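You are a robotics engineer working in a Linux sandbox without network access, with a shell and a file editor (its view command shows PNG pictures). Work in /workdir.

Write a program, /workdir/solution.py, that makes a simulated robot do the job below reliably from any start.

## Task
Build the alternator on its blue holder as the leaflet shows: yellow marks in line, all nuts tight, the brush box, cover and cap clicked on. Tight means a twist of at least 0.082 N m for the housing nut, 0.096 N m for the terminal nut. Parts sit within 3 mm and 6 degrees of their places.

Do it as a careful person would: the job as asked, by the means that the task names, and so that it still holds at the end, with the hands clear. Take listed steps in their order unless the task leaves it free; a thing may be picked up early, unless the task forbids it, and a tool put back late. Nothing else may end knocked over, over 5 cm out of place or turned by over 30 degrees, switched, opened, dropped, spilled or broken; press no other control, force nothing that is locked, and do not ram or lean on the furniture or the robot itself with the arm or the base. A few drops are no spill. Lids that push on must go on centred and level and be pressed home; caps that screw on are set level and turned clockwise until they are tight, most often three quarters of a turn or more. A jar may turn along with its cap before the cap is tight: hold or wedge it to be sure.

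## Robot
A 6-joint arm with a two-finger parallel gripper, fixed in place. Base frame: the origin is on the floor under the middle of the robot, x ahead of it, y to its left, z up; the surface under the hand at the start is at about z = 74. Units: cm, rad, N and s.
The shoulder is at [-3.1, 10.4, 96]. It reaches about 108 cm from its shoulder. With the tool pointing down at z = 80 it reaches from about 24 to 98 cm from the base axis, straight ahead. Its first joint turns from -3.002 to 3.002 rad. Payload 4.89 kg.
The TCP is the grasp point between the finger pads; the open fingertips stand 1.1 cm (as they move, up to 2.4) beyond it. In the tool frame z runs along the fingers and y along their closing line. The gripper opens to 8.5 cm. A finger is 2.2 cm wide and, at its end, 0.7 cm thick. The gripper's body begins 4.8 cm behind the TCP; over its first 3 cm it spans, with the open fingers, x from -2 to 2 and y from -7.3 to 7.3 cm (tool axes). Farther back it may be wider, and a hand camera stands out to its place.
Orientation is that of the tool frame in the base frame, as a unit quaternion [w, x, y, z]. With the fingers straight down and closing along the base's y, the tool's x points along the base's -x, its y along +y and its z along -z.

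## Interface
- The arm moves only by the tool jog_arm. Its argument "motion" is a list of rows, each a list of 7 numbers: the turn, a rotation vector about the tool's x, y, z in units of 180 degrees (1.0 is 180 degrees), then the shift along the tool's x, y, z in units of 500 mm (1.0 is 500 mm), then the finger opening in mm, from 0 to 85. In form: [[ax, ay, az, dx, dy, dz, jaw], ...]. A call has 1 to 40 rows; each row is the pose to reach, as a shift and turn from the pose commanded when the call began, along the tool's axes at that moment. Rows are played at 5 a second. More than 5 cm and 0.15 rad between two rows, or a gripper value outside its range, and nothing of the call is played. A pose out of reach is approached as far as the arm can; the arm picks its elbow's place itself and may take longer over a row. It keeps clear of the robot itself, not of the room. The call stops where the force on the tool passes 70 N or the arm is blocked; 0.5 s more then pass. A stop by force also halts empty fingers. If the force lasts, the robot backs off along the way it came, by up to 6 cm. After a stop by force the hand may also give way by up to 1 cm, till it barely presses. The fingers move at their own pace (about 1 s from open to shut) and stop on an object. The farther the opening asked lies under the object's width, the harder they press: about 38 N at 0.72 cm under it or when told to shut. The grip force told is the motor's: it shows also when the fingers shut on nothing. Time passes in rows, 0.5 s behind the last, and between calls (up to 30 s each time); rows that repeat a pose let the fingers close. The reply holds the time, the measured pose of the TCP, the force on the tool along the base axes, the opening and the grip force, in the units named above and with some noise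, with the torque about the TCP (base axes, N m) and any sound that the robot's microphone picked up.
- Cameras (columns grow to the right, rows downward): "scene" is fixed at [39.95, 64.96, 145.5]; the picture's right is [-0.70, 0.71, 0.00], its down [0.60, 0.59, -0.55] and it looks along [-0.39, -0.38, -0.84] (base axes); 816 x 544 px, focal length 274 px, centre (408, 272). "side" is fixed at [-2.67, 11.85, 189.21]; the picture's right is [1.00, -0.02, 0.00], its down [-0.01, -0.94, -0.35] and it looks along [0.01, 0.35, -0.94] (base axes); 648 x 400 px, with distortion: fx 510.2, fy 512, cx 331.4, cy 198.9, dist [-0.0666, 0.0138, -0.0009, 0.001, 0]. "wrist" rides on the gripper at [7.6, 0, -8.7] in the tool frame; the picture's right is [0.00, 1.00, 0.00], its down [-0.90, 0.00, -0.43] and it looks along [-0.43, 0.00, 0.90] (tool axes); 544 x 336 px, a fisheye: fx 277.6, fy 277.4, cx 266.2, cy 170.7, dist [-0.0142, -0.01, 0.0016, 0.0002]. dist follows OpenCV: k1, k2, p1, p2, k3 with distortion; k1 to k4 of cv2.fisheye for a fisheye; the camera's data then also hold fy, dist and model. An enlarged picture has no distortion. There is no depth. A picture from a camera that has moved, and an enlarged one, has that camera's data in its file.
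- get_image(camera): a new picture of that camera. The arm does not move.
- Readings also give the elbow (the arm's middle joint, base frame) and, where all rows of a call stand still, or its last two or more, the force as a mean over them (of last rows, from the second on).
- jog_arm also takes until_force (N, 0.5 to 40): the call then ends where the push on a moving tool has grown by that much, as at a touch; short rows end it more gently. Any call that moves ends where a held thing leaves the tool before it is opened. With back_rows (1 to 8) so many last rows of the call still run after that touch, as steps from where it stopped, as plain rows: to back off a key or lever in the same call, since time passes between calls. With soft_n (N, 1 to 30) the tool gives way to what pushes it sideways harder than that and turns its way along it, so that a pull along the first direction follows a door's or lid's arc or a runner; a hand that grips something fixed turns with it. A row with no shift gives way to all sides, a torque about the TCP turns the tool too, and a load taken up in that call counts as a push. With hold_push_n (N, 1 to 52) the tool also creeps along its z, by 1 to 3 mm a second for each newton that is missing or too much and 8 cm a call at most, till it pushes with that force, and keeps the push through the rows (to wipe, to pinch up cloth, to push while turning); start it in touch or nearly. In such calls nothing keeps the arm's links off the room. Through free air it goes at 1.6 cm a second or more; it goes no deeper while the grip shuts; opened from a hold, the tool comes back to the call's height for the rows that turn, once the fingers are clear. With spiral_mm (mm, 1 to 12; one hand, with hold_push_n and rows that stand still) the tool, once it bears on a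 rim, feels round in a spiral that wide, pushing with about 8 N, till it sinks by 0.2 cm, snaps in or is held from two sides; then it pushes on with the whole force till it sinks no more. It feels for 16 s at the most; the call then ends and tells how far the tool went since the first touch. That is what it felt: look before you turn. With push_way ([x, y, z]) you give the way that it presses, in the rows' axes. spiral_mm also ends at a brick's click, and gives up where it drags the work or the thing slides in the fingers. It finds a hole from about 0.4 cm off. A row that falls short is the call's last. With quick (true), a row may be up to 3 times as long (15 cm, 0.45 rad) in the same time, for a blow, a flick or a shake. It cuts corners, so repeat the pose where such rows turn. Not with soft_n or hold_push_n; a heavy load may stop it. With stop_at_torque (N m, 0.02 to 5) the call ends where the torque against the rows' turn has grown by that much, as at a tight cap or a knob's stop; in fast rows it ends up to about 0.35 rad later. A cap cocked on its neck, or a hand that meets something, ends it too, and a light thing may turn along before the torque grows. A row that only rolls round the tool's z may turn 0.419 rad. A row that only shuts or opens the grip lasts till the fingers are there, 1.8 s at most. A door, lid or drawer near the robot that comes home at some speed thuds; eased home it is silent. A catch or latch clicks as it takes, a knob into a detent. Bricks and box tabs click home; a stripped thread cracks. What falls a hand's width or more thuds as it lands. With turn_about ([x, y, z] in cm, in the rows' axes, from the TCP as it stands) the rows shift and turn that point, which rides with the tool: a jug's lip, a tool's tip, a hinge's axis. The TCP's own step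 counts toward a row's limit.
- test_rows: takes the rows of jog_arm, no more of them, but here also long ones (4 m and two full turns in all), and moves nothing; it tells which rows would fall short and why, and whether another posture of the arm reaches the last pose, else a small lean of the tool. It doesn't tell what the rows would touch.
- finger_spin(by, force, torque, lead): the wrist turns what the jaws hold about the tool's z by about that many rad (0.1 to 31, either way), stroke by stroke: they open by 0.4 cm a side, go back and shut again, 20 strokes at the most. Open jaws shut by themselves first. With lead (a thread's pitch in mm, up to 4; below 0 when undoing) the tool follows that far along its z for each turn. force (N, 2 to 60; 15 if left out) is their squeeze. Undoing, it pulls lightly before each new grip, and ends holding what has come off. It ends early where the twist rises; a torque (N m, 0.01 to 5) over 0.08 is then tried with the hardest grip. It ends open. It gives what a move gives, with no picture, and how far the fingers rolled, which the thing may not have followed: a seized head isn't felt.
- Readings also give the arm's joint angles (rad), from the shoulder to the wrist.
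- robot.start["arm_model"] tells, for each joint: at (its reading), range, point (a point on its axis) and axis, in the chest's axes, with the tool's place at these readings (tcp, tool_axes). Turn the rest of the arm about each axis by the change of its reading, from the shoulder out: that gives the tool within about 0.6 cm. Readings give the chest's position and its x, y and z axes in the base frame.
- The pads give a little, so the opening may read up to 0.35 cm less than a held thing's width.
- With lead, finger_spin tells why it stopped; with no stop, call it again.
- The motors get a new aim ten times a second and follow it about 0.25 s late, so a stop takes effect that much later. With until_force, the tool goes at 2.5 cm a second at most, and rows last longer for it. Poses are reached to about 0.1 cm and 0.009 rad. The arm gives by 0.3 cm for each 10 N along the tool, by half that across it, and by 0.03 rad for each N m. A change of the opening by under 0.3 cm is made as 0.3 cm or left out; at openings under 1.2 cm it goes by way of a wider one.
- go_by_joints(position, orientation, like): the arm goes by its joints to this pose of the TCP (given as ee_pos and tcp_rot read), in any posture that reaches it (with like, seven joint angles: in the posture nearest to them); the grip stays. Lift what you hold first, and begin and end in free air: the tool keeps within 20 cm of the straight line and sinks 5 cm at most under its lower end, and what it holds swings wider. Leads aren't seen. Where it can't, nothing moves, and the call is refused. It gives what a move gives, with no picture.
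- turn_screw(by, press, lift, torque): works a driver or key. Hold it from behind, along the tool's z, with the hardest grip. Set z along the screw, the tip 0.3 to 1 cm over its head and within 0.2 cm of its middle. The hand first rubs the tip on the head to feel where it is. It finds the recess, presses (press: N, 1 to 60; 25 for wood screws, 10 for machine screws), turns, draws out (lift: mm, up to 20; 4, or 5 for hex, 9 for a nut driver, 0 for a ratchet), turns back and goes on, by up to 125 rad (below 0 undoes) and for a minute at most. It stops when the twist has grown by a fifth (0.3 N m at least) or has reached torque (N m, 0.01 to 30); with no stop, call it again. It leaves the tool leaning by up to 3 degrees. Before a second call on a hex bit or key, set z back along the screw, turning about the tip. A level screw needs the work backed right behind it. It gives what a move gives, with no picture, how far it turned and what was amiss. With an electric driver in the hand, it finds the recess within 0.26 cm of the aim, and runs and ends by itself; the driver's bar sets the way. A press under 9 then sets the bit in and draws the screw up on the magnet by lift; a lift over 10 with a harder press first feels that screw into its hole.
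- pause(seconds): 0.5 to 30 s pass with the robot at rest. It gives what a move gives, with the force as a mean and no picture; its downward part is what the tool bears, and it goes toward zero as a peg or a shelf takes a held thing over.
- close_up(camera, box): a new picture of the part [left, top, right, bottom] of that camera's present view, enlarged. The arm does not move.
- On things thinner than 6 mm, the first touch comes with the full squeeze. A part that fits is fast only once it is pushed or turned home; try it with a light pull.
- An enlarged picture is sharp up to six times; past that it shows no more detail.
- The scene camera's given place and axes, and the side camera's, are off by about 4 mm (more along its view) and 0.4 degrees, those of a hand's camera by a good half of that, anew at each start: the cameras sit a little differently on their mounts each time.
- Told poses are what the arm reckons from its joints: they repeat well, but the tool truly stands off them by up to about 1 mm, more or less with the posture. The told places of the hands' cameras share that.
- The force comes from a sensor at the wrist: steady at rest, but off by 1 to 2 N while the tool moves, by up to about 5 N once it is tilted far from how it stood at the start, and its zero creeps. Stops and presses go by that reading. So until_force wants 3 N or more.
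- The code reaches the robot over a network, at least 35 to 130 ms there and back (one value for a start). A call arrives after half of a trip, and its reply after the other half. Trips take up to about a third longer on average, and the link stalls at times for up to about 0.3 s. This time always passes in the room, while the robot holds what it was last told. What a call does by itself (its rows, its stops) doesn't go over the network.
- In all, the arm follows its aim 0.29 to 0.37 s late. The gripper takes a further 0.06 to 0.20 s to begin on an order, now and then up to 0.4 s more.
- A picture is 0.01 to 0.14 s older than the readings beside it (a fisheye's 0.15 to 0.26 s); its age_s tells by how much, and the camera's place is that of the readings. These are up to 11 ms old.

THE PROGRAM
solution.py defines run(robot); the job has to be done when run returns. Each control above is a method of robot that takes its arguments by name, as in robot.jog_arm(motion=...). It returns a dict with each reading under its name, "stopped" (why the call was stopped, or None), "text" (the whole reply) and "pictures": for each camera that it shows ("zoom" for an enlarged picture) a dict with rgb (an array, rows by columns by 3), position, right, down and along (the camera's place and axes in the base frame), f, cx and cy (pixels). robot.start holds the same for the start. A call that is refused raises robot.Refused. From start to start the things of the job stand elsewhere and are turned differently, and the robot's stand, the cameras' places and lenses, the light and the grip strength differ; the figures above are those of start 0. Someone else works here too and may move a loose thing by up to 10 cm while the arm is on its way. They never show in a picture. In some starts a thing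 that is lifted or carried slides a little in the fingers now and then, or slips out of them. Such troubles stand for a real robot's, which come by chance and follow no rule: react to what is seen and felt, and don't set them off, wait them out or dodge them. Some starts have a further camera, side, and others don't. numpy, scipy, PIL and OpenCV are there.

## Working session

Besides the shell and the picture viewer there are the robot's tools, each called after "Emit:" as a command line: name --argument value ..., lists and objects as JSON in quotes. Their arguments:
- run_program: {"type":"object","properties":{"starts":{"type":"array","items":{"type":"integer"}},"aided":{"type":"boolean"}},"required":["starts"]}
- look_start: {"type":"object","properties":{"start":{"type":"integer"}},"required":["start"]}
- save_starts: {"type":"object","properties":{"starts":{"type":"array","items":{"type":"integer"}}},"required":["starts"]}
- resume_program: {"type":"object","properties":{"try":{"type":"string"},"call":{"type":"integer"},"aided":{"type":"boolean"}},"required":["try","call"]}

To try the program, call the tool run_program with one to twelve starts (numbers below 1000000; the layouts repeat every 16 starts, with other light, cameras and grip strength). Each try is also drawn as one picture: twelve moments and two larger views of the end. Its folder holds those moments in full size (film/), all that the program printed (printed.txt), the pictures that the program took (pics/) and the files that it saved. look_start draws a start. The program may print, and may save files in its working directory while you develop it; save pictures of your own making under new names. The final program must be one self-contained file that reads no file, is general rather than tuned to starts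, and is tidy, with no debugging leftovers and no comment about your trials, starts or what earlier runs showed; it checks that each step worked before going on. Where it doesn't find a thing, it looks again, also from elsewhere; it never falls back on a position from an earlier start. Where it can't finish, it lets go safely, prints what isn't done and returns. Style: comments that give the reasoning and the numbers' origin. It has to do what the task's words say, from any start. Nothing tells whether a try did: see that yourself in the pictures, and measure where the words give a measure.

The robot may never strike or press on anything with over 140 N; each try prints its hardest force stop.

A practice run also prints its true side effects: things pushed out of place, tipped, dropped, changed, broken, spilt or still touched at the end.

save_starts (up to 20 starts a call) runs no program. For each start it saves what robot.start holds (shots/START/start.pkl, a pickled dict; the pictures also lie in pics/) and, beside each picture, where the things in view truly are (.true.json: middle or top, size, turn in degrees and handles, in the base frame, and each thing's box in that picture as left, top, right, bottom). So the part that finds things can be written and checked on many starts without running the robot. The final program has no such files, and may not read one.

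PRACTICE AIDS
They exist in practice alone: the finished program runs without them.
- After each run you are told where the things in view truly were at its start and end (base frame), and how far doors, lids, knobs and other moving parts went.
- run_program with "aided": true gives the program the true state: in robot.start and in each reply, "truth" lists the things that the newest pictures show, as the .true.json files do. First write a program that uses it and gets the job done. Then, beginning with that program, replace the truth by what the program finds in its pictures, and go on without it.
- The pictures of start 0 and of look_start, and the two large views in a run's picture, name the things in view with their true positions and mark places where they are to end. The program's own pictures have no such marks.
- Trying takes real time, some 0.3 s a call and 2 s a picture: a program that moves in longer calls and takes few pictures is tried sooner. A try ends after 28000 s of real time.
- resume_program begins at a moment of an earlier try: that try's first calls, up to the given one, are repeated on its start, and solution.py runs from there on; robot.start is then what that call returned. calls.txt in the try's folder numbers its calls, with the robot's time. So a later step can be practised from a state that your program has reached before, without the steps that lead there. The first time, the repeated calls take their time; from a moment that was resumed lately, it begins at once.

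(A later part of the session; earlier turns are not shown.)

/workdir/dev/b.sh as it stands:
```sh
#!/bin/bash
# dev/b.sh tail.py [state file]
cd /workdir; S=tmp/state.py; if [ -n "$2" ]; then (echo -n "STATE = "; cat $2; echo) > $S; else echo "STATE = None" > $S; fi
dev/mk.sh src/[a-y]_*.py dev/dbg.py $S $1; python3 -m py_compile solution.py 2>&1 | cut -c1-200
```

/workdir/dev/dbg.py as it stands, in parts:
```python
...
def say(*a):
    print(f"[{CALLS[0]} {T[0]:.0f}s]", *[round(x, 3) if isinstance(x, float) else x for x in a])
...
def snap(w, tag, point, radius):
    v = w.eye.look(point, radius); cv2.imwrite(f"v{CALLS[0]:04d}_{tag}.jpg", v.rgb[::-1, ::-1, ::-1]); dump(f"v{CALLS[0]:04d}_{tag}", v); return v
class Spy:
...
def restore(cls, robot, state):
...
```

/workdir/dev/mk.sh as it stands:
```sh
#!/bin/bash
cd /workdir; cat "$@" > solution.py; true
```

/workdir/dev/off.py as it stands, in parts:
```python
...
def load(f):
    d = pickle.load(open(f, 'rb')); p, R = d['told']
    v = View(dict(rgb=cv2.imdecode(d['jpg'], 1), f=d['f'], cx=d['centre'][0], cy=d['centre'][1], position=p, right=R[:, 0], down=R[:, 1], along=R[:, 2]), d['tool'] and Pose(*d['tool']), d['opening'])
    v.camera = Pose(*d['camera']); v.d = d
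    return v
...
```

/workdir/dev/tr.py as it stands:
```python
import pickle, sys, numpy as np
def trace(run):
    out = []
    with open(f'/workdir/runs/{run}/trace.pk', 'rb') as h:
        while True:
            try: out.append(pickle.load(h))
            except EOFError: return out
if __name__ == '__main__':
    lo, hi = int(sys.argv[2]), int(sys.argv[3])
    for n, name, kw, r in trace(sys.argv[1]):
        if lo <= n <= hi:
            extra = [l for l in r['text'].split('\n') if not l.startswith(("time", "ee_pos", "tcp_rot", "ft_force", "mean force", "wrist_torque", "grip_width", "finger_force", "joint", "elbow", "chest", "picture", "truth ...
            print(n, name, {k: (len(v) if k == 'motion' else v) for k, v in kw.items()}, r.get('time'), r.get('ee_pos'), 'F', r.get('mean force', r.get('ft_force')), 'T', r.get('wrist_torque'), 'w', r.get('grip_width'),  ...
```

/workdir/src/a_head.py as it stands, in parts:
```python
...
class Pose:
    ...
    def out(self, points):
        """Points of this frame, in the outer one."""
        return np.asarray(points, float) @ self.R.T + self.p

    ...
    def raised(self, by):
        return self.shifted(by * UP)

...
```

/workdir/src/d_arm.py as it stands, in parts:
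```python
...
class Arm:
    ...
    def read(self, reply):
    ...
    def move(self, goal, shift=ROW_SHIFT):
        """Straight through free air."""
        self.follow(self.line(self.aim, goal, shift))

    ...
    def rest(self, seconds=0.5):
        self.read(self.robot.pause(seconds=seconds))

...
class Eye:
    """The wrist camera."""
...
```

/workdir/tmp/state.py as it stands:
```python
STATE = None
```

```bash
cd /workdir; head -32 runs/034_start42/printed.txt | cut -c1-170; python3 dev/tr.py 034_start42 177 185 | cut -c1-260; grep -h "Trying" runs/034*/printed.txt
```

```text
[3 3s] holder holder [45.077 49.08  73.964] -0.787 tilt 0.000 sup 0.93 
[22 26s] block [-17.492   9.56    0.035] 1.0
[22 26s] missing []
[38 67s] calibrated [0.897, 0.772] [45.383 48.975 74.056] -0.783 [ 0.003 -0.012 -0.063] [-0.001 -0.007 -0.005]
[38 67s] block [-17.503   9.513   0.029] 1.0
[38 67s] missing []
[39 79s] make room rotor
[42 84s] look rotor [49.234 58.754 74.232] 0.0 tilt 0.000 sup 0.67 
[45 92s] gripped rotor 1.15 [ 0.02 -0.62  0.27] [ 0.026 -0.004  0.009] lean 0.0
[46 92s] grip rotor [49.22  58.752 74.121] 3.141 tilt 0.002 sup 0.65 d=[-0.014  0.003  0.111] r=[-0.001 -0.001  0.   ]
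[50 100s] hand rotor [20.959 63.224 76.971] -2.747 tilt 0.014 sup 0.79 d=[-0.105 -0.002  0.052] r=[ 0.    -0.011  0.   ]
[52 104s] set down rotor [21.055 63.255 74.057] 0.084
[54 107s] make room rectifier
[59 116s] look rectifier [65.931 43.207 74.058] 2.375 tilt 0.000 sup 0.92 
[64 125s] gripped rectifier 1.66 [-0.98  0.4   0.85] [-0.028  0.038  0.004] lean -0.4
[65 125s] grip rectifier [65.901 43.243 74.073] 2.381 tilt 0.003 sup 0.89 d=[-0.011  0.046 -0.012] r=[-0.    -0.001 -0.007]
[70 131s] hand rectifier [71.852 20.755 76.973] 2.063 tilt 0.003 sup 0.85 d=[0. 0. 0.] r=[0. 0. 0.]
[72 135s] set down rectifier [71.907 20.758 74.057] -0.016
[74 138s] make room terminal nut
[79 144s] look terminal nut [39.023 43.353 74.077] 0.339 tilt 0.000 sup 0.98 
[82 151s] gripped terminal nut 0.51 [-0.06  0.16  0.05] [-0.003 -0.003 -0.015] lean 0.0
Trying again: the fingers did not get the terminal nut.
[90 160s] look terminal nut [40.457 44.933 74.057] 0.798 tilt 0.000 sup 0.10 
[93 164s] look2_1.6 terminal nut [40.606 45.117 74.06 ] 0.985 tilt 0.000 sup 0.13 
Trying again: the terminal nut is not where it was.
[100 173s] search terminal nut 0.0 (array([33.858, 46.356, 74.058]), 0.2516042654931435)
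[105 178s] look terminal nut [33.879 46.331 74.062] 0.218 tilt 0.000 sup 0.98 
[108 184s] gripped terminal nut 1.41 [-0.05  0.35 -0.06] [0.031 0.059 0.05 ] lean 0.0
[109 184s] grip terminal nut [33.904 46.333 74.058] 0.221 tilt 0.001 sup 0.93 d=[ 0.004 -0.026  0.004] r=[ 0.     0.001 -0.003]
[114 189s] hand terminal nut [31.604 44.151 77.039] 0.23 tilt 0.001 sup 0.92 d=[0. 0. 0.] r=[0. 0. 0.]
[116 193s] set down terminal nut [31.635 44.149 74.057] -0.028
[123 200s] look drive end housing [17.446 46.677 74.067] 0.49 tilt 0.000 sup 0.88 
177 jog_arm {'motion': 2} 287.0 [0.79, 65.59, 78.37] F [-0.06, 0.11, 0.05] T [-0.15, -0.02, 0.08] w 1.28 j7 -0.127 
178 close_up {'camera': 'wrist', 'box': [61, 106, 288, 334]} None None F None T None w None j7 0 
179 jog_arm {'motion': 5} 289.2 [0.81, 65.53, 82.7] F [0.4, 0.6, -5.7] T [-0.07, 0.26, 0.01] w 1.41 j7 -0.127 
180 jog_arm {'motion': 20} 293.7 [40.19, 53.89, 97.19] F [-0.8, 1.7, 2.3] T [-0.16, -0.09, 0.02] w 0.8 j7 -0.068 stops so far: 1, the hardest at 79 N | stopped in row 19: the force on the tool passed its limit at 79 N (the readings are from after the stop); th
181 pause {'seconds': 1.0} 295.4 [39.9, 54.38, 96.87] F [-2.99, 3.61, 6.91] T [0.05, 0.13, 0.01] w 0.58 j7 -0.063 stops so far: 1, the hardest at 79 N
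182 jog_arm {'motion': 2} 297.5 [39.92, 54.37, 96.88] F [0.08, 0.36, -0.07] T [-0.03, 0.02, 0.01] w 2.69 j7 -0.063 stops so far: 1, the hardest at 79 N
183 jog_arm {'motion': 3} 298.9 [39.91, 54.11, 100.92] F [-0.2, 0.3, -0.1] T [-0.06, -0.02, 0.0] w 2.69 j7 -0.065 stops so far: 1, the hardest at 79 N
184 jog_arm {'motion': 14} 303.2 [41.43, 54.3, 102.01] F [-0.24, 0.24, -0.18] T [0.0, -0.01, 0.0] w 8.51 j7 -1.354 stops so far: 1, the hardest at 79 N
185 pause {'seconds': 0.5} 304.4 [41.42, 54.3, 102.01] F [-0.22, 0.21, -0.37] T [-0.01, -0.03, 0.01] w 8.51 j7 -1.353 stops so far: 1, the hardest at 79 N
Trying again: the arm did not get through: stopped in row 12: the held thing left the tool; the commanded pose is now the measured one.
Trying again: the large bearing does not sit right.
Trying again: the rotor stopped 4.3 cm short of its seat.
Trying again: the rotor stopped 4.3 cm short of its seat.
Trying again: the rotor stopped 4.4 cm short of its seat.
Trying again: the rotor stopped 4.2 cm short of its seat.
Trying again: the arm did not get through: stopped in row 6: the held thing left the tool; the commanded pose is now the measured one.
Trying again: the arm did not get through: stopped in row 6: the held thing left the tool; the commanded pose is now the measured one.
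Trying again: the arm did not get through: stopped in row 7: the held thing left the tool; the commanded pose is now the measured one.
Trying again: the arm did not get through: stopped in row 6: the held thing left the tool; the commanded pose is now the measured one.
Trying again: the arm did not get through: stopped in row 6: the held thing left the tool; the commanded pose is now the measured one.
Trying again: the fingers did not get the terminal nut.
Trying again: the terminal nut is not where it was.
Trying again: the arm did not get through: stopped in row 19: the force on the tool passed its limit at 79 N (the readings are from after the stop); the commanded pose is now the measured one.
```

View /workdir/runs/034_start42/film.png

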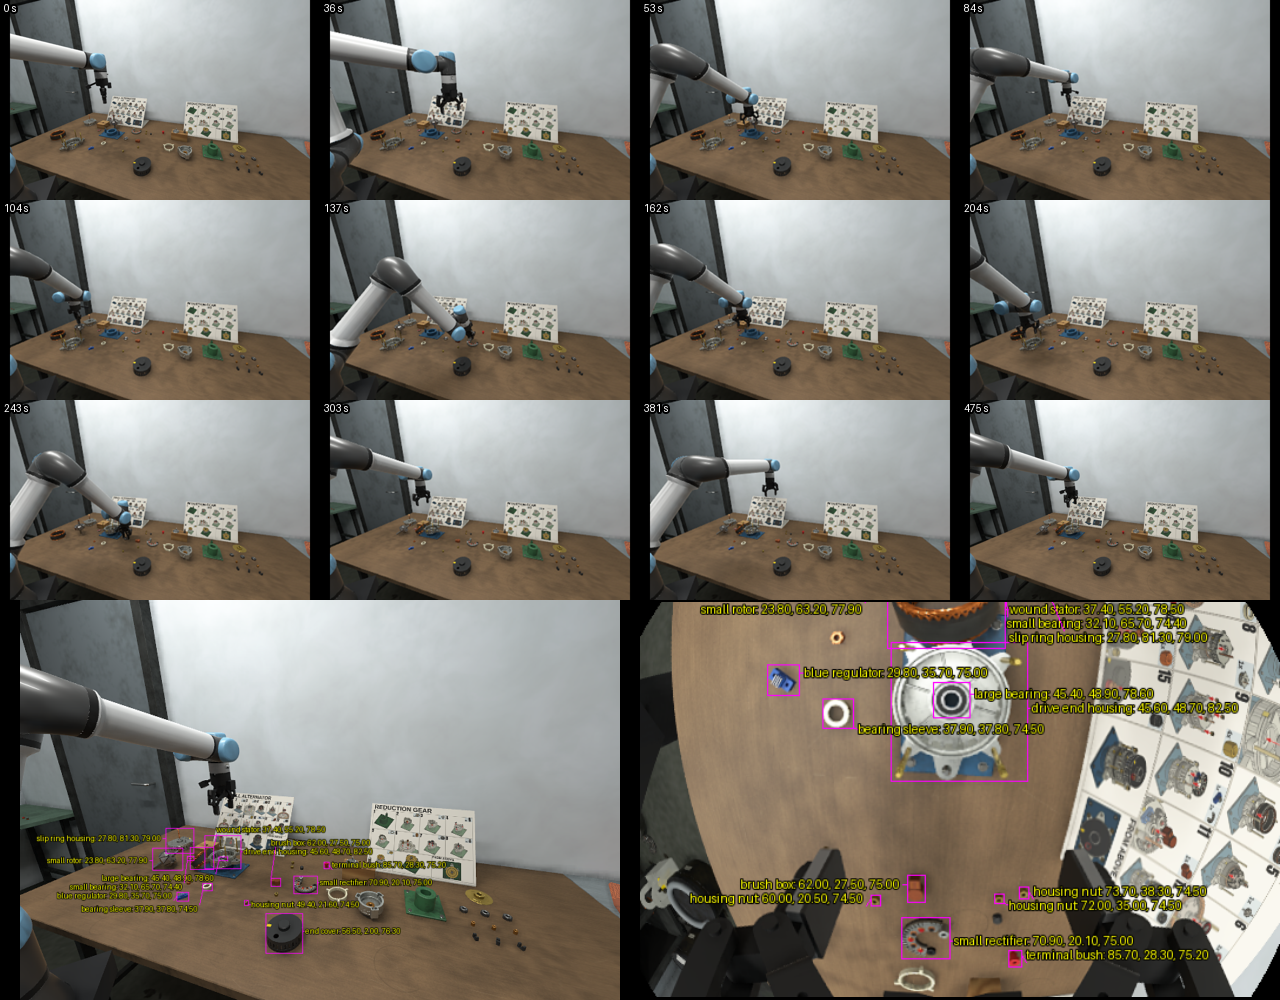

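```bash
cd /workdir; grep -H "\] hand " runs/0[23]*/printed.txt | grep -v "d=\[0. 0. 0.\]" | sed 's/runs\///; s/\/printed.txt//' | awk '{$4="";print}' | sed -E 's/\[[-0-9. ]+\] [-0-9.]+ tilt/tilt/' | cut -c1-150 | tail -50; python3 - <<'E'
import pickle,glob
for run in sorted(glob.glob('/workdir/runs/03[034]*')):
    txt=open(run+'/printed.txt').read().split('\n')
    tr=[]
    try:
        with open(run+'/trace.pk','rb') as h:
            while 1: tr.append(pickle.load(h))
    except (EOFError,FileNotFoundError): pass
    for l in txt:
        if 'gripped stator' in l:
            n=int(l[1:].split()[0]); print(run[14:],[ (t[3].get('grip_width')) for t in tr if n<=t[0]<n+8 and t[1]!='close_up'])
E
```

```text
023_start0:[207 358s] hand  nut tilt 0.007 sup 0.98 d=[-0.001 0.001 -0.089] r=[ 0. -0.003 -0.003]
023_start0:[249 456s] hand  nut tilt 0.005 sup 0.96 d=[-0.005 0.002 -0.205] r=[ 0. 0.002 -0.007]
025_start0:[128 191s] hand  tilt 0.008 sup 0.50 d=[-0.062 -0.002 1.218] r=[ 0.001 -0.009 0.001]
025_start1:[189 304s] hand  tilt 0.005 sup 0.81 d=[-0.031 0.003 0.137] r=[-0.004 0.001 0. ]
025_start2:[134 217s] hand  tilt 0.014 sup 0.79 d=[-0.004 -0.005 0.117] r=[ 0.005 0.006 -0.002]
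025_start3:[142 229s] hand  tilt 0.007 sup 0.79 d=[-0.01 -0.004 0.071] r=[ 0.003 -0.001 -0. ]
025_start3:[234 373s] hand  ring housing tilt 0.101 sup 0.83 d=[ 0.372 0.015 -0.014] r=[-0.001 0.092 -0.001]
028_start1:[250 387s] hand  tilt 0.035 sup 0.67 d=[0.342 0.096 0.259] r=[-0.001 0.036 -0.02 ]
030_start5:[50 97s] hand  tilt 0.006 sup 0.73 d=[-0.035 0.006 0.035] r=[-0.001 -0.005 -0. ]
030_start5:[136 226s] hand  tilt 0.002 sup 0.77 d=[-0.002 0.004 0.084] r=[-0.003 0. -0. ]
030_start7:[115 207s] hand  tilt 0.002 sup 0.76 d=[ 0.001 -0.003 0.096] r=[0.003 0.001 0.001]
030_start7:[141 247s] hand  tilt 0.006 sup 0.71 d=[-0.011 -0.005 0.079] r=[ 0.001 0. -0. ]
030_start7:[586 1096s] hand  tilt 0.070 sup 0.80 d=[-0.019 -0.001 0.337] r=[0. 0.069 0.011]
030_start7:[632 1174s] hand  box tilt 0.015 sup 0.93 d=[-0.209 -0. 0.048] r=[-0.002 -0.017 0.004]
031_start10:[53 100s] hand  tilt 0.010 sup 0.81 d=[-0.106 -0.014 0.097] r=[ 0.002 -0.011 0.002]
032_start10:[237 441s] hand  tilt 0.010 sup 0.72 d=[0.034 0.004 0.137] r=[-0.003 0.011 0.001]
033_start41:[125 225s] hand  tilt 0.006 sup 0.75 d=[-0.001 0.004 0.092] r=[-0.004 0.003 0. ]
033_start41:[147 266s] hand  tilt 0.007 sup 0.75 d=[-0.026 0.001 0.009] r=[-0. -0.004 -0. ]
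033_start43:[132 241s] hand  tilt 0.006 sup 0.78 d=[ 0.012 -0.012 0.063] r=[ 0.004 0.002 -0.001]
033_start43:[155 284s] hand  tilt 0.012 sup 0.65 d=[-0.181 0.009 -0.004] r=[-0.001 -0.018 -0.001]
033_start45:[51 114s] hand  tilt 0.005 sup 0.64 d=[-0.063 0.004 0.451] r=[-0.001 -0.006 -0. ]
033_start45:[136 269s] hand  tilt 0.003 sup 0.76 d=[ 0.009 -0.002 0.099] r=[0.004 0. 0. ]
033_start46:[136 269s] hand  tilt 0.005 sup 0.72 d=[-0.018 0.002 0.15 ] r=[-0.004 0.002 0.001]
034_start32:[175 312s] hand  tilt 0.001 sup 0.72 d=[-0.018 0. 0.104] r=[ 0.003 0. -0. ]
034_start32:[203 361s] hand  tilt 0.004 sup 0.67 d=[0.053 0.025 0.009] r=[-0.002 0.003 0. ]
034_start32:[210 387s] hand  tilt 0.014 sup 0.68 d=[-0.234 0.016 0.16 ] r=[-0.001 -0.018 -0.001]
034_start32:[225 412s] hand  tilt 0.010 sup 0.65 d=[-0.057 -0.004 0.345] r=[ 0. -0.009 0. ]
034_start32:[235 444s] hand  tilt 0.021 sup 0.69 d=[-0.285 0.022 0.814] r=[-0.002 -0.023 -0.003]
034_start32:[250 467s] hand  tilt 0.009 sup 0.63 d=[-0.072 -0.01 0.043] r=[ 0.001 -0.009 0.001]
034_start32:[260 499s] hand  tilt 0.015 sup 0.69 d=[-0.251 0.028 0.21 ] r=[-0.002 -0.02 -0.005]
034_start32:[275 523s] hand  tilt 0.008 sup 0.68 d=[-0.052 -0.013 0.055] r=[ 0.001 -0.007 0. ]
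034_start32:[285 555s] hand  tilt 0.019 sup 0.65 d=[-0.154 0.018 0.14 ] r=[-0.002 -0.017 -0.002]
034_start32:[300 580s] hand  tilt 0.008 sup 0.67 d=[-0.056 -0.002 0.031] r=[ 0. -0.007 -0. ]
034_start32:[725 1359s] hand  tilt 0.039 sup 0.78 d=[0.041 0.007 0.201] r=[-0. 0.043 -0.005]
034_start32:[749 1401s] hand  box tilt 0.021 sup 0.89 d=[-0.096 -0.008 -0.136] r=[ 0.003 -0.018 -0.002]
034_start33:[134 230s] hand  tilt 0.006 sup 0.78 d=[ 0.004 -0.008 0.051] r=[ 0.002 -0. 0.001]
034_start33:[337 618s] hand  nut tilt 0.003 sup 0.96 d=[-0.008 -0. -0.09 ] r=[ 0.001 0. -0.013]
034_start33:[398 747s] hand  nut tilt 0.012 sup 1.00 d=[-0.008 0.003 -0.106] r=[-0. -0.006 0.005]
034_start36:[153 266s] hand  tilt 0.005 sup 0.79 d=[-0.02 0.004 0.1 ] r=[-0.003 0.001 -0.001]
034_start38:[103 199s] hand  end housing tilt 0.005 sup 0.87 d=[-0. -0.003 0.395] r=[0. 0.004 0.009]
034_start38:[150 271s] hand  tilt 0.007 sup 0.75 d=[ 0.01 -0.006 0.067] r=[ 0.003 -0. 0. ]
034_start38:[651 1220s] hand  tilt 0.010 sup 0.86 d=[0.037 0.009 0.106] r=[-0.001 0.011 0.007]
034_start40:[129 220s] hand  tilt 0.002 sup 0.75 d=[-0.016 0.006 0.146] r=[-0.003 0.002 0. ]
034_start40:[155 262s] hand  tilt 0.003 sup 0.78 d=[0.01 0.01 0.062] r=[-0.001 -0.001 -0. ]
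034_start40:[282 508s] hand  nut tilt 0.005 sup 0.94 d=[ 0. -0.003 -0.129] r=[ 0. 0.002 -0.006]
034_start40:[728 1336s] hand  tilt 0.020 sup 0.93 d=[-0.072 -0.002 0.178] r=[ 0.001 -0.019 0.001]
034_start42:[50 100s] hand  tilt 0.014 sup 0.79 d=[-0.105 -0.002 0.052] r=[ 0. -0.011 0. ]
034_start44:[115 205s] hand  tilt 0.002 sup 0.76 d=[ 0.011 -0.009 0.11 ] r=[0.004 0. 0.001]
034_start47:[134 248s] hand  tilt 0.006 sup 0.77 d=[0.055 0.001 0.113] r=[-0.004 -0.001 -0. ]
034_start47:[590 1143s] hand  tilt 0.111 sup 0.86 d=[-0.238 0.012 0.495] r=[-0.001 -0.112 0.01 ]
030_start5 [1.24, 1.24, 1.24, 1.24, 1.24, 1.24]
030_start7 [1.29, 1.29, 1.29, 1.29, 1.29, 1.29]
033_start41 [1.29, 1.29, 1.29, 1.29, 1.29, 1.29]
033_start43 [1.28, 1.28, None, 1.28, 1.28, 1.28]
033_start45 [1.27, 1.27, 1.27, 1.27, 1.27, 1.27]
033_start46 [1.27, 1.27, 1.27, 1.27, 1.27, 1.27]
034_start32 [1.24, 1.24, 1.24, 1.24, 1.24, 1.24]
034_start33 [1.28, 1.28, 1.28, 1.28, 1.28, 1.25]
034_start36 [1.27, 1.27, 1.27, 1.27, 1.27, 1.27]
034_start38 [1.29, 1.29, 1.29, 1.29, 1.29, 1.29]
034_start40 [1.27, 1.27, 1.27, 1.27, 1.27, 1.27]
034_start42 [1.28, 1.41, 0.8, 0.58, 2.69, 2.69, 8.51]
034_start44 [1.27, 1.27, 1.27, 1.27, 1.27, 1.27]
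034_start47 [1.28, 1.24, 1.24, 1.24, 1.24, 1.24]
```

```bash
cd /workdir; grep -l "rotor stopped" runs/034*/printed.txt; grep -n "" runs/034_start36/printed.txt | sed -n '1,200p' | grep -v stroke | sed -n '6,70p' | cut -c1-175
```

```text
runs/034_start32/printed.txt
6:[35 68s] missing []
7:[36 79s] make room rotor
8:[39 83s] look rotor [43.246 38.978 74.162] 0.0 tilt 0.000 sup 0.73 
9:[42 92s] gripped rotor 1.2 [ 0.12 -0.14  0.13] [ 0.034  0.022 -0.002] lean 0.0
10:[43 92s] grip rotor [43.242 38.998 74.053] 2.88 tilt 0.001 sup 0.68 d=[-0.009 -0.018  0.109] r=[-0.001 -0.001  0.   ]
11:[48 99s] hand rotor [12.816 41.808 77.075] -2.805 tilt 0.002 sup 0.66 d=[0. 0. 0.] r=[0. 0. 0.]
12:[50 104s] set down rotor [12.847 41.72  74.047] 0.098
13:[52 107s] make room small bearing
14:[57 112s] look small bearing [34.057 48.252 74.033] 0.0 tilt 0.000 sup 0.93 
15:[62 120s] gripped small bearing 2.76 [ 0.28 -0.19 -0.21] [ 0.027 -0.038 -0.01 ] lean -0.2
16:[63 120s] grip small bearing [34.077 48.211 74.035] -2.879 tilt 0.002 sup 1.00 d=[ 0.008  0.045 -0.004] r=[ 0.    -0.002 -0.001]
17:[68 128s] hand small bearing [12.84  54.519 77.083] -2.473 tilt 0.003 sup 0.94 d=[0. 0. 0.] r=[0. 0. 0.]
18:[70 132s] set down small bearing [12.861 54.448 74.047] -0.034
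19:[72 135s] make room housing nut
20:[77 141s] look housing nut [50.671 58.131 74.109] 0.722 tilt 0.000 sup 0.99 
21:[80 148s] gripped housing nut 1.2 [0.01 0.09 0.43] [-0.041  0.029  0.091] lean 0.0
22:[81 148s] grip housing nut [50.716 58.202 74.075] 1.768 tilt 0.001 sup 0.96 d=[ 0.058 -0.062  0.035] r=[ 0.    -0.001  0.001]
23:[85 156s] hand housing nut [27.717 73.499 77.015] 2.134 tilt 0.005 sup 0.94 d=[0. 0. 0.] r=[0. 0. 0.]
24:[87 160s] set down housing nut [27.73  73.524 74.047] 0.058
25:[92 170s] look drive end housing [26.424 57.075 74.038] -1.93 tilt 0.000 sup 0.96 
26:[95 180s] gripped drive end housing 4.48 [ 0.12 -0.01  0.35] [ 0.046  0.035 -0.018] lean 0.0
27:[96 180s] grip drive end housing [26.431 57.097 74.054] -1.929 tilt 0.000 sup 0.98 d=[-0.023  0.001 -0.016] r=[ 0.     0.    -0.001]
28:[100 187s] hand drive end housing [45.387 48.884 81.602] -0.791 tilt 0.004 sup 0.89 d=[0. 0. 0.] r=[0. 0. 0.]
29:[102 192s] lowered depth 0.056 tips 4.220 F [-0.1 -0.2 -2.8] T [ 0.03 -0.02  0.01] w 4.48 stopped in row 12: the force o 
30:[110 202s] CONFIRM drive end housing [-0.006  0.044  3.605] off [0.026 0.035 0.055] tilt 0.002 yaw -0.002 sup [0.905 0.906 0.906 0.906]
31:Done: drive end housing.
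32:[116 208s] look large bearing [35.896 30.004 73.979] 0.0 tilt 0.000 sup 0.89 
33:[120 215s] gripped large bearing 3.49 [ 0.25 -0.18  0.25] [-0.006 -0.014  0.009] lean 0.0
34:[121 215s] grip large bearing [35.851 29.996 73.998] 1.834 tilt 0.003 sup 0.94 d=[-0.003  0.046 -0.019] r=[-0.    -0.003 -0.001]
35:[126 222s] hand large bearing [45.374 48.918 81.106] 2.352 tilt 0.003 sup 0.91 d=[0. 0. 0.] r=[0. 0. 0.]
36:[128 225s] lowered depth 0.879 tips 5.350 F [0.5 0.  0.3] T [0.01 0.05 0.01] w 3.49 stopped in row 7: the force on 
37:[133 236s] pushed  tips 5.110 F [-2.63 -2.96 13.85] T [-0.01  0.16  0.02] w 0.0  
38:[133 236s]    over seat 0.0 
39:[141 244s] CONFIRM large bearing [0.026 0.027 4.099] off [0.038 0.001 0.049] tilt 0.004 yaw 0.000 sup [0.911 0.909 0.653 0.405]
40:Done: large bearing.
41:[145 251s] look stator [ 8.488 66.676 74.033] -0.0 tilt 0.000 sup 0.80 
42:[148 259s] gripped stator 1.27 [ 0.53 -0.49  0.23] [0.05  0.025 0.047] lean 0.0
43:[149 259s] grip stator [ 8.452 66.707 74.036] 2.879 tilt 0.001 sup 0.81 d=[-0.044 -0.02  -0.003] r=[0.001 0.    0.   ]
44:[153 266s] hand stator [45.339 48.81  88.948] 2.354 tilt 0.005 sup 0.79 d=[-0.02   0.004  0.1  ] r=[-0.003  0.001 -0.001]
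45:[155 275s] lowered depth -0.042 tips 7.524 F [ 0.2  0.3 -4.5] T [-0.13  0.09  0.01] w 1.27 stopped in row 30: the force o 
46:[163 284s] CONFIRM stator [ 0.008 -0.031  5.523] off [-0.016 -0.027 -0.027] tilt 0.003 yaw 0.000 sup [0.776 0.773 0.341 0.299]
47:Done: stator.
48:[169 291s] look rotor [12.84  41.767 74.158] 0.0 tilt 0.000 sup 0.69 
49:[173 299s] gripped rotor 1.16 [ 0.13 -0.1  -0.06] [ 0.02   0.023 -0.018] lean 0.0
50:[174 299s] grip rotor [12.847 41.779 74.056] 2.618 tilt 0.001 sup 0.78 d=[ 0.001 -0.013  0.102] r=[ 0.001 -0.001 -0.   ]
51:Trying again: the arm did not get through: stopped in row 6: the held thing left the tool; the commanded pose is now the measured one.
52:[182 310s] search rotor 0.0 (array([13.014, 41.824, 73.904]), -7.290836125118165e-23)
53:[187 317s] look rotor [12.931 41.86  74.144] -0.0 tilt 0.000 sup 0.71 
54:[191 325s] gripped rotor 1.2 [ 0.51 -0.15  0.24] [-0.001 -0.01   0.047] lean 0.0
55:[192 325s] grip rotor [12.919 41.856 74.036] 2.356 tilt 0.001 sup 0.75 d=[-0.005  0.01   0.107] r=[ 0.001 -0.001 -0.   ]
56:[197 333s] hand rotor [45.434 48.899 85.12 ] 2.357 tilt 0.005 sup 0.65 d=[0. 0. 0.] r=[0. 0. 0.]
57:[199 342s] lowered depth -0.006 tips 11.044 F [ 0.2  0.1 -8.5] T [0.04 0.01 0.  ] w 1.2 stopped in row 32: the force o 
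58:[207 352s] CONFIRM rotor [0.03  0.004 1.059] off [ 0.024 -0.018  0.009] tilt 0.001 yaw 0.009 sup [0.665 0.602 0.528 0.535]
59:Done: rotor.
60:[211 359s] look small bearing [12.823 54.428 74.009] 0.0 tilt 0.000 sup 0.98 
61:[214 366s] gripped small bearing 2.8 [ 0.09 -0.09 -0.29] [-0.003 -0.028  0.015] lean 0.0
62:[215 366s] grip small bearing [12.812 54.414 74.02 ] 2.618 tilt 0.002 sup 0.98 d=[-0.002  0.017 -0.011] r=[ 0.    -0.002 -0.001]
63:[219 373s] hand small bearing [45.387 48.821 90.592] 2.355 tilt 0.005 sup 0.96 d=[0. 0. 0.] r=[0. 0. 0.]
64:[221 379s] lowered depth 0.045 tips 10.767 F [ 0.5 -0.3  0.6] T [0.04 0.08 0.  ] w 2.8 stopped in row 18: the force o 
65:[229 389s] CONFIRM small bearing [-0.012  0.065 10.512] off [0.038 0.055 0.012] tilt 0.007 yaw 0.000 sup [0.78  0.634 0.613 0.486]
66:Done: small bearing.
67:[235 395s] look sleeve [27.924 40.404 73.989] -0.0 tilt 0.000 sup 1.00 
68:[239 402s] gripped sleeve 3.28 [0.03 0.06 0.09] [-0.014  0.026  0.018] lean 0.0
69:[240 402s] grip sleeve [27.895 40.397 74.016] 2.358 tilt 0.005 sup 0.98 d=[-0.016  0.026 -0.027] r=[ 0.001 -0.005 -0.002]
70:[245 408s] hand sleeve [45.338 48.909 90.568] 2.358 tilt 0.002 sup 0.96 d=[0. 0. 0.] r=[0. 0. 0.]
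```

```bash
cd /workdir; grep -v stroke runs/034_start32/printed.txt | sed -n '6,105p' | cut -c1-165 | grep -v "\] grip \|\] look \|gripped"
```

```text
[48 64s] missing []
[49 76s] make room bush
[60 94s] hand bush [20.447 64.893 77.061] -2.721 tilt 0.001 sup 0.92 d=[0. 0. 0.] r=[0. 0. 0.]
[62 98s] set down bush [20.425 64.851 74.027] -0.076
[79 124s] hand drive end housing [ 2.545 56.731 81.564] 0.009 tilt 0.006 sup 0.94 d=[0. 0. 0.] r=[0. 0. 0.]
[81 128s] lowered depth 0.068 tips 4.250 F [-0.4  0.  -1.6] T [ 0.   -0.05  0.  ] w 4.48 stopped in row 12: the force o 
[89 137s] CONFIRM drive end housing [-0.022 -0.02   3.604] off [-0.022 -0.02   0.054] tilt 0.003 yaw -0.000 sup [0.908 0.908 0.906 0.907]
Done: drive end housing.
Trying again: the arm did not get through: stopped in row 12: the held thing left the tool; the commanded pose is now the measured one.
[108 171s] perch0 large bearing [ 3.047 56.866 79.015] -0.112 tilt 0.699 sup 0.80 
[114 197s] perchclose0 large bearing [ 3.075 56.855 79.179] -0.117 tilt 0.706 sup 0.88 
[117 207s] on edge  tips 6.870 F [-0.1  0.5 -0.3] T [-0.08  0.02  0.01] w 0.0 stopped in row 17: the force o 
[117 207s] [ 3.671 57.039 81.104]
[118 211s] rocked  tips 6.380 F [-2.74 -1.28  7.77] T [-0.16  0.05  0.01] w 0.0  
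[123 219s] pushed  tips 6.060 F [-1.31 -3.23 13.26] T [-0.06 -0.06  0.  ] w 0.0  
[123 219s]    over seat 0.95 
[131 227s] CONFIRM large bearing [0.008 0.004 4.727] off [0.009 0.004 0.677] tilt 0.006 yaw 0.000 sup [0.359 0.423 0.472 0.437]
Trying again: the large bearing does not sit right.
[140 242s] perch0 large bearing [ 2.886 56.744 78.772] 0.077 tilt 0.475 sup 0.72 
[146 264s] perchclose0 large bearing [ 2.872 56.763 78.929] 0.086 tilt 0.457 sup 0.89 
[149 275s] on edge  tips 6.450 F [-0.1 -0.3  1. ] T [0.03 0.02 0.  ] w 0.0 stopped in row 21: the force o 
[149 275s] [ 3.926 56.991 80.641]
[150 278s] rocked  tips 6.400 F [-2.67 -2.    8.1 ] T [-0.08  0.15  0.02] w 0.0  
[155 286s] pushed  tips 6.090 F [-0.21 -3.69 13.57] T [-0.04  0.06  0.02] w 0.0  
[155 286s]    over seat 0.98 
[163 294s] CONFIRM large bearing [-0.054  0.062  4.275] off [-0.054  0.062  0.225] tilt 0.016 yaw -0.000 sup [0.356 0.481 0.472 0.449]
Done: large bearing.
[175 312s] hand stator [ 2.6   56.801 88.977] -1.568 tilt 0.001 sup 0.72 d=[-0.018  0.     0.104] r=[ 0.003  0.    -0.   ]
[177 320s] lowered depth -0.027 tips 7.454 F [ 0.  -0.2 -6.6] T [-0.02 -0.23  0.  ] w 1.24 stopped in row 30: the force o 
[185 329s] CONFIRM stator [-0.029  0.022  5.489] off [-0.029  0.022 -0.061] tilt 0.002 yaw -0.000 sup [0.702 0.708 0.36  0.256]
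Done: stator.
[192 338s] look2_0.0 rotor [-30.968  52.917  74.144] 0.0 tilt 0.000 sup 0.55 
[200 355s] hand rotor [ 2.546 56.752 85.106] 1.579 tilt 0.003 sup 0.61 d=[0. 0. 0.] r=[0. 0. 0.]
[202 361s] lowered depth 4.209 tips 15.283 F [ -0.7   0.8 -11.3] T [-0.05  0.14 -0.01] w 1.16 stopped in row 19: the force o 
[203 361s] hand rotor [ 2.438 56.7   79.278] 1.578 tilt 0.004 sup 0.67 d=[0.053 0.025 0.009] r=[-0.002  0.003  0.   ]
[204 378s] spiral depth 4.253 tips 15.333 F [-1.53  0.25 -2.44] T [0.05 0.32 0.  ] w 1.16  
[205 380s] lowered depth 4.262 tips 15.343 F [-2.4 -0.1 -6.6] T [ 0.13  0.21 -0.01] w 1.16 stopped in row 3: the force on 
Trying again: the rotor stopped 4.3 cm short of its seat.
[210 387s] hand rotor [-21.451  49.825  76.743] 2.027 tilt 0.014 sup 0.68 d=[-0.234  0.016  0.16 ] r=[-0.001 -0.018 -0.001]
[212 391s] set down rotor [-21.529  49.724  74.027] 0.075
[225 412s] hand rotor [ 2.555 56.733 84.697] 1.573 tilt 0.010 sup 0.65 d=[-0.057 -0.004  0.345] r=[ 0.    -0.009  0.   ]
[227 417s] lowered depth 4.270 tips 15.603 F [-0.5  0.  -9.4] T [-0.04  0.11  0.  ] w 1.16 stopped in row 19: the force o 
[228 417s] hand rotor [ 2.506 56.699 79.309] 1.573 tilt 0.001 sup 0.66 d=[0. 0. 0.] r=[0. 0. 0.]
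[229 435s] spiral depth 4.323 tips 15.693 F [-1.26  0.3  -2.56] T [-0.07  0.22  0.  ] w 1.16  
[230 436s] lowered depth 4.313 tips 15.683 F [-1.9  0.9 -8. ] T [-0.02  0.22 -0.01] w 1.16 stopped in row 3: the force on 
Trying again: the rotor stopped 4.3 cm short of its seat.
[235 444s] hand rotor [-21.484  49.933  76.097] 2.03 tilt 0.021 sup 0.69 d=[-0.285  0.022  0.814] r=[-0.002 -0.023 -0.003]
[237 446s] set down rotor [-21.529  49.724  74.027] 0.809
[250 467s] hand rotor [ 2.563 56.776 85.062] 1.574 tilt 0.009 sup 0.63 d=[-0.072 -0.01   0.043] r=[ 0.001 -0.009  0.001]
[252 472s] lowered depth 4.256 tips 15.383 F [-1.2  0.6 -9.9] T [-0.07  0.    0.01] w 1.16 stopped in row 19: the force o 
[253 472s] hand rotor [ 2.472 56.753 79.335] 1.574 tilt 0.001 sup 0.61 d=[0. 0. 0.] r=[0. 0. 0.]
[254 490s] spiral depth 4.338 tips 15.463 F [-1.11  0.4  -2.61] T [-0.01  0.39  0.01] w 1.16  
[255 491s] lowered depth 4.358 tips 15.483 F [-2.1  1.2 -7.1] T [-0.13  0.35  0.02] w 1.16 stopped in row 3: the force on 
Trying again: the rotor stopped 4.4 cm short of its seat.
[260 499s] hand rotor [-21.493  49.78   76.665] 2.027 tilt 0.015 sup 0.69 d=[-0.251  0.028  0.21 ] r=[-0.002 -0.02  -0.005]
[262 503s] set down rotor [-21.529  49.724  74.027] 0.099
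[275 523s] hand rotor [ 2.545 56.736 85.062] 1.575 tilt 0.008 sup 0.68 d=[-0.052 -0.013  0.055] r=[ 0.001 -0.007  0.   ]
[277 529s] lowered depth 4.295 tips 15.403 F [-0.5 -0.3 -9.1] T [0.01 0.05 0.01] w 1.16 stopped in row 19: the force o 
[278 529s] hand rotor [ 2.544 56.747 79.371] 1.576 tilt 0.002 sup 0.62 d=[0. 0. 0.] r=[0. 0. 0.]
[279 546s] spiral depth 4.165 tips 15.273 F [-0.99  0.   -2.59] T [-0.09  0.07  0.  ] w 1.16  
[280 547s] lowered depth 4.165 tips 15.273 F [-1.3  0.5 -6.9] T [-0.1  -0.06  0.02] w 1.16 stopped in row 3: the force on 
Trying again: the rotor stopped 4.2 cm short of its seat.
[285 555s] hand rotor [-21.458  49.995  76.757] 2.016 tilt 0.019 sup 0.65 d=[-0.154  0.018  0.14 ] r=[-0.002 -0.017 -0.002]
[287 559s] set down rotor [-21.529  49.724  74.027] 0.099
[300 580s] hand rotor [ 2.623 56.808 85.069] 1.577 tilt 0.008 sup 0.67 d=[-0.056 -0.002  0.031] r=[ 0.    -0.007 -0.   ]
[302 585s] lowered depth 4.022 tips 15.083 F [ 0.   0.3 -9.3] T [-0.02 -0.08  0.01] w 1.16 stopped in row 20: the force o 
[303 585s] hand rotor [ 2.478 56.643 79.061] 1.578 tilt 0.004 sup 0.67 d=[0. 0. 0.] r=[0. 0. 0.]
[304 590s] spiral depth -0.006 tips 11.093 F [-0.05  0.22 -6.74] T [0.04 0.03 0.02] w 1.16 stopped in row 6: it sank and  
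[305 591s] lowered depth -0.006 tips 11.093 F [ 0.1 -0.3 -9.4] T [0.07 0.01 0.02] w 1.16 stopped in row 2: the force on 
[313 601s] CONFIRM rotor [-0.052 -0.022  1.085] off [-0.052 -0.022  0.035] tilt 0.003 yaw 0.004 sup [0.635 0.538 0.476 0.444]
Done: rotor.
```

```bash
cd /workdir; cat dev/r6.py; ls runs/034_start42/state* runs/034_start32/state* | head -12; cat > tmp/tail.py <<'E'
def run(robot):
    robot = Spy(robot)
    arm = Arm(robot); eye = Eye(robot, arm)
    class W: pass
    w = W(); w.eye = eye
    for k in range(4):
        snap(w, "hang", arm.tool.out([0, 2, 2]), 9)
        r = robot.get_image(camera="wrist"); t = r.get("truth"); t = t["things"] if isinstance(t, dict) else t
        say([x for x in t if "stator" in x["name"]])
        arm.rest(1.0); say(arm.opening, arm.force, arm.torque)
E
dev/b.sh tmp/tail.py
```

```text
import random
class Dropper(Builder):
    def bring(self, part, seats):
        if part.name in self.todo:
            off = self.todo.pop(part.name)
            arm, above = self.arm, SEATS[part.name][3]
            arm.snapped = False
            self.fetch(part, seats)
            seat = max(seats, key=lambda s: (arm.reaches(self.hand_for(s)), -abs(arm.roll(self.hand_for(s)) - arm.roll(arm.tool))))
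            way = part.pose.p - seat.p; way = way * [1, 1, 0] / norm(way[:2])
            goal = self.hand_for(seat).raised(above + 1.0).shifted(off * way)
            if off: goal = goal.raised(lift_needed((goal @ self.in_hand).out(part.shape.underside()), self.columns()))
            self.go(goal); say("DROP", part.name, "off", off, "height", self.depth(seat))
            arm.fingers(self.grip.width + 0.5); arm.rest(); arm.fingers(self.grip.width - HARD_GRIP)
            raise Trouble("dropped on purpose")
        return super().bring(part, seats)
def run(robot):
    robot = Spy(robot)
    w = restore(Dropper, robot, STATE); w.todo = dict(DROPS)
    try:
        w.assemble(list(DROPS))
    except (Trouble, GiveUp, robot.Refused) as reason:
        print(f"Stopped, as {reason}.")
    w.leave()
runs/034_start32/state_0049_survey.txt
runs/034_start32/state_0090_driveendhousing.txt
runs/034_start32/state_0164_largebearing.txt
runs/034_start32/state_0186_stator.txt
runs/034_start32/state_0314_rotor.txt
runs/034_start32/state_0340_smallbearing.txt
runs/034_start32/state_0366_sleeve.txt
runs/034_start32/state_0388_slipringhousing.txt
runs/034_start32/state_0430_housingnut.txt
runs/034_start32/state_0472_housingnut.txt
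runs/034_start32/state_0515_housingnut.txt
runs/034_start32/state_0614_housingnut.txt
```

Emit:
resume_program --try "034_start42" --call 179 --aided true

```text
start 42: the program crashed; ended at 289 s after 0 calls; force stops 0; side effects: alt stator is still touched; picture: runs/035_start42/film.png
truly, at the start (base frame, cm): drive end housing middle [17.7, 46.8, 78.9], turned 28.0 degrees; large bearing middle [54.5, 35.7, 74.5], turned 78.0 degrees; wound stator middle [5.2, 65.5, 76.2], turned 3.0 degrees; small rotor middle [49.2, 58.7, 80.9], turned 70.0 degrees; small bearing middle [35.6, 61.1, 74.4], turned 170.0 degrees; bearing sleeve middle [37.9, 37.8, 74.5], turned -36.0 degrees; slip ring housing middle [27.8, 81.3, 79.0], turned 116.0 degrees; small rectifier middle [65.1, 42.3, 75.0], turned 136.0 degrees; blue regulator middle [29.8, 35.7, 75.0], turned -171.0 degrees; terminal bush middle [85.7, 28.3, 75.2], turned -107.0 degrees; housing nut middle [72.0, 35.0, 74.5], turned 52.0 degrees; housing nut middle [73.7, 38.3, 74.5], turned -11.0 degrees; housing nut middle [60.0, 20.5, 74.5], turned -167.0 degrees; housing nut middle [49.4, 21.6, 74.5], turned 59.0 degrees; brush box middle [62.0, 27.5, 75.0], turned -132.0 degrees; end cover middle [56.5, 2.0, 76.3], turned -126.0 degrees
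truly, at the end (base frame, cm): drive end housing middle [45.6, 48.7, 82.5], turned -45.0 degrees; large bearing middle [45.4, 48.9, 78.6], turned 96.0 degrees; wound stator middle [4.7, 65.6, 78.5], turned 6.0 degrees; small rotor middle [21.1, 63.3, 80.9], turned 98.0 degrees; small bearing middle [35.6, 61.1, 74.4], turned 170.0 degrees; bearing sleeve middle [37.9, 37.8, 74.5], turned -36.0 degrees; slip ring housing middle [27.8, 81.3, 79.0], turned 116.0 degrees; small rectifier middle [70.9, 20.1, 75.0], turned 118.0 degrees; blue regulator middle [29.8, 35.7, 75.0], turned -171.0 degrees; terminal bush middle [85.7, 28.3, 75.2], turned -107.0 degrees; housing nut middle [72.0, 35.0, 74.5], turned 52.0 degrees; housing nut middle [73.7, 38.3, 74.5], turned -11.0 degrees; housing nut middle [60.0, 20.5, 74.5], turned -167.0 degrees; housing nut middle [49.4, 21.6, 74.5], turned 59.0 degrees; brush box middle [62.0, 27.5, 75.0], turned -132.0 degrees; end cover middle [56.5, 2.0, 76.3], turned -126.0 degrees
Traceback (most recent call last):
  File "solution.py", line 2323, in run
    arm = Arm(robot); eye = Eye(robot, arm)
                            ~~~^^^^^^^^^^^^
  File "solution.py", line 1163, in __init__
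    picture = robot.start["pictures"]["wrist"]
              ~~~~~~~~~~~~~~~~~~~~~~~^^^^^^^^^
KeyError: 'wrist'
```

```bash
cd /workdir; ls runs/034_start42/state*; cat > tmp/tail.py <<'E'
def run(robot):
    robot = Spy(robot)
    w = restore(Builder, robot, STATE); arm = w.arm; arm.aim = arm.tool; arm.jaw = 0.45
    for k in range(4):
        snap(w, "hang", arm.tool.out([0, 2, 2]), 9)
        r = robot.get_image(camera="wrist"); t = r.get("truth"); t = t["things"] if isinstance(t, dict) else t
        say([x for x in t if "stator" in x["name"]])
        arm.rest(1.0); say(arm.opening, arm.force, arm.torque)
        if k == 1: arm.move(arm.aim.raised(8.0)); say(arm.opening, arm.force, arm.torque, arm.tool.p)
E
dev/b.sh tmp/tail.py runs/034_start42/state_0171_largebearing.txt
```

```text
runs/034_start42/state_0039_survey.txt
runs/034_start42/state_0144_driveendhousing.txt
runs/034_start42/state_0171_largebearing.txt
```

Emit:
resume_program --try "034_start42" --call 179 --aided true

```text
start 42: the program ran to its end; ended at 298 s after 13 calls; force stops 0; side effects: alt stator is still touched; picture: runs/036_start42/film.png
truly, at the start (base frame, cm): drive end housing middle [17.7, 46.8, 78.9], turned 28.0 degrees; large bearing middle [54.5, 35.7, 74.5], turned 78.0 degrees; wound stator middle [5.2, 65.5, 76.2], turned 3.0 degrees; small rotor middle [49.2, 58.7, 80.9], turned 70.0 degrees; small bearing middle [35.6, 61.1, 74.4], turned 170.0 degrees; bearing sleeve middle [37.9, 37.8, 74.5], turned -36.0 degrees; slip ring housing middle [27.8, 81.3, 79.0], turned 116.0 degrees; small rectifier middle [65.1, 42.3, 75.0], turned 136.0 degrees; blue regulator middle [29.8, 35.7, 75.0], turned -171.0 degrees; terminal bush middle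 [85.7, 28.3, 75.2], turned -107.0 degrees; housing nut middle [72.0, 35.0, 74.5], turned 52.0 degrees; housing nut middle [73.7, 38.3, 74.5], turned -11.0 degrees; housing nut middle [60.0, 20.5, 74.5], turned -167.0 degrees; housing nut middle [49.4, 21.6, 74.5], turned 59.0 degrees; brush box middle [62.0, 27.5, 75.0], turned -132.0 degrees; end cover middle [56.5, 2.0, 76.3], turned -126.0 degrees
truly, at the end (base frame, cm): drive end housing middle [45.6, 48.7, 82.5], turned -45.0 degrees; large bearing middle [45.4, 48.9, 78.6], turned 96.0 degrees; wound stator middle [4.7, 65.6, 86.7], turned 6.0 degrees; small rotor middle [21.1, 63.3, 80.9], turned 98.0 degrees; small bearing middle [35.6, 61.1, 74.4], turned 170.0 degrees; bearing sleeve middle [37.9, 37.8, 74.5], turned -36.0 degrees; slip ring housing middle [27.8, 81.3, 79.0], turned 116.0 degrees; small rectifier middle [70.9, 20.1, 75.0], turned 118.0 degrees; blue regulator middle [29.8, 35.7, 75.0], turned -171.0 degrees; terminal bush middle [85.7, 28.3, 75.2], turned -107.0 degrees; housing nut middle [72.0, 35.0, 74.5], turned 52.0 degrees; housing nut middle [73.7, 38.3, 74.5], turned -11.0 degrees; housing nut middle [60.0, 20.5, 74.5], turned -167.0 degrees; housing nut middle [49.4, 21.6, 74.5], turned 59.0 degrees; brush box middle [62.0, 27.5, 75.0], turned -132.0 degrees; end cover middle [56.5, 2.0, 76.3], turned -126.0 degrees
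[173 0s] [{'name': 'wound stator', 'centre': [4.7, 65.6, 78.6], 'size': [10.0, 10.0, 4.5], 'yaw': 6.0, 'tilt': 14, 'foot_top_z': [75.1, 82.1]}]
[174 291s] 1.41 [ 0.13  0.41 -5.83] [-0.04  0.27  0.01]
[176 291s] [{'name': 'wound stator', 'centre': [4.8, 65.6, 78.7], 'size': [10.0, 10.0, 4.5], 'yaw': 6.0, 'tilt': 13, 'foot_top_z': [75.2, 82.2]}]
[177 293s] 1.41 [ 0.14  0.39 -5.83] [-0.06  0.2   0.01]
[178 294s] 1.34 [ 0.   0.6 -5.7] [-0.07  0.24 -0.01] [ 0.77 65.6  90.88]
[180 294s] [{'name': 'wound stator', 'centre': [4.7, 65.6, 86.7], 'size': [10.0, 10.0, 4.5], 'yaw': 6.0, 'tilt': 13, 'foot_top_z': [83.2, 90.2]}]
[181 296s] 1.34 [-0.01  0.33 -5.74] [-0.06  0.24  0.  ]
[183 296s] [{'name': 'wound stator', 'centre': [4.7, 65.6, 86.7], 'size': [10.0, 10.0, 4.5], 'yaw': 6.0, 'tilt': 13, 'foot_top_z': [83.2, 90.2]}]
[184 298s] 1.34 [ 0.    0.36 -5.72] [-0.04  0.2   0.  ]
```

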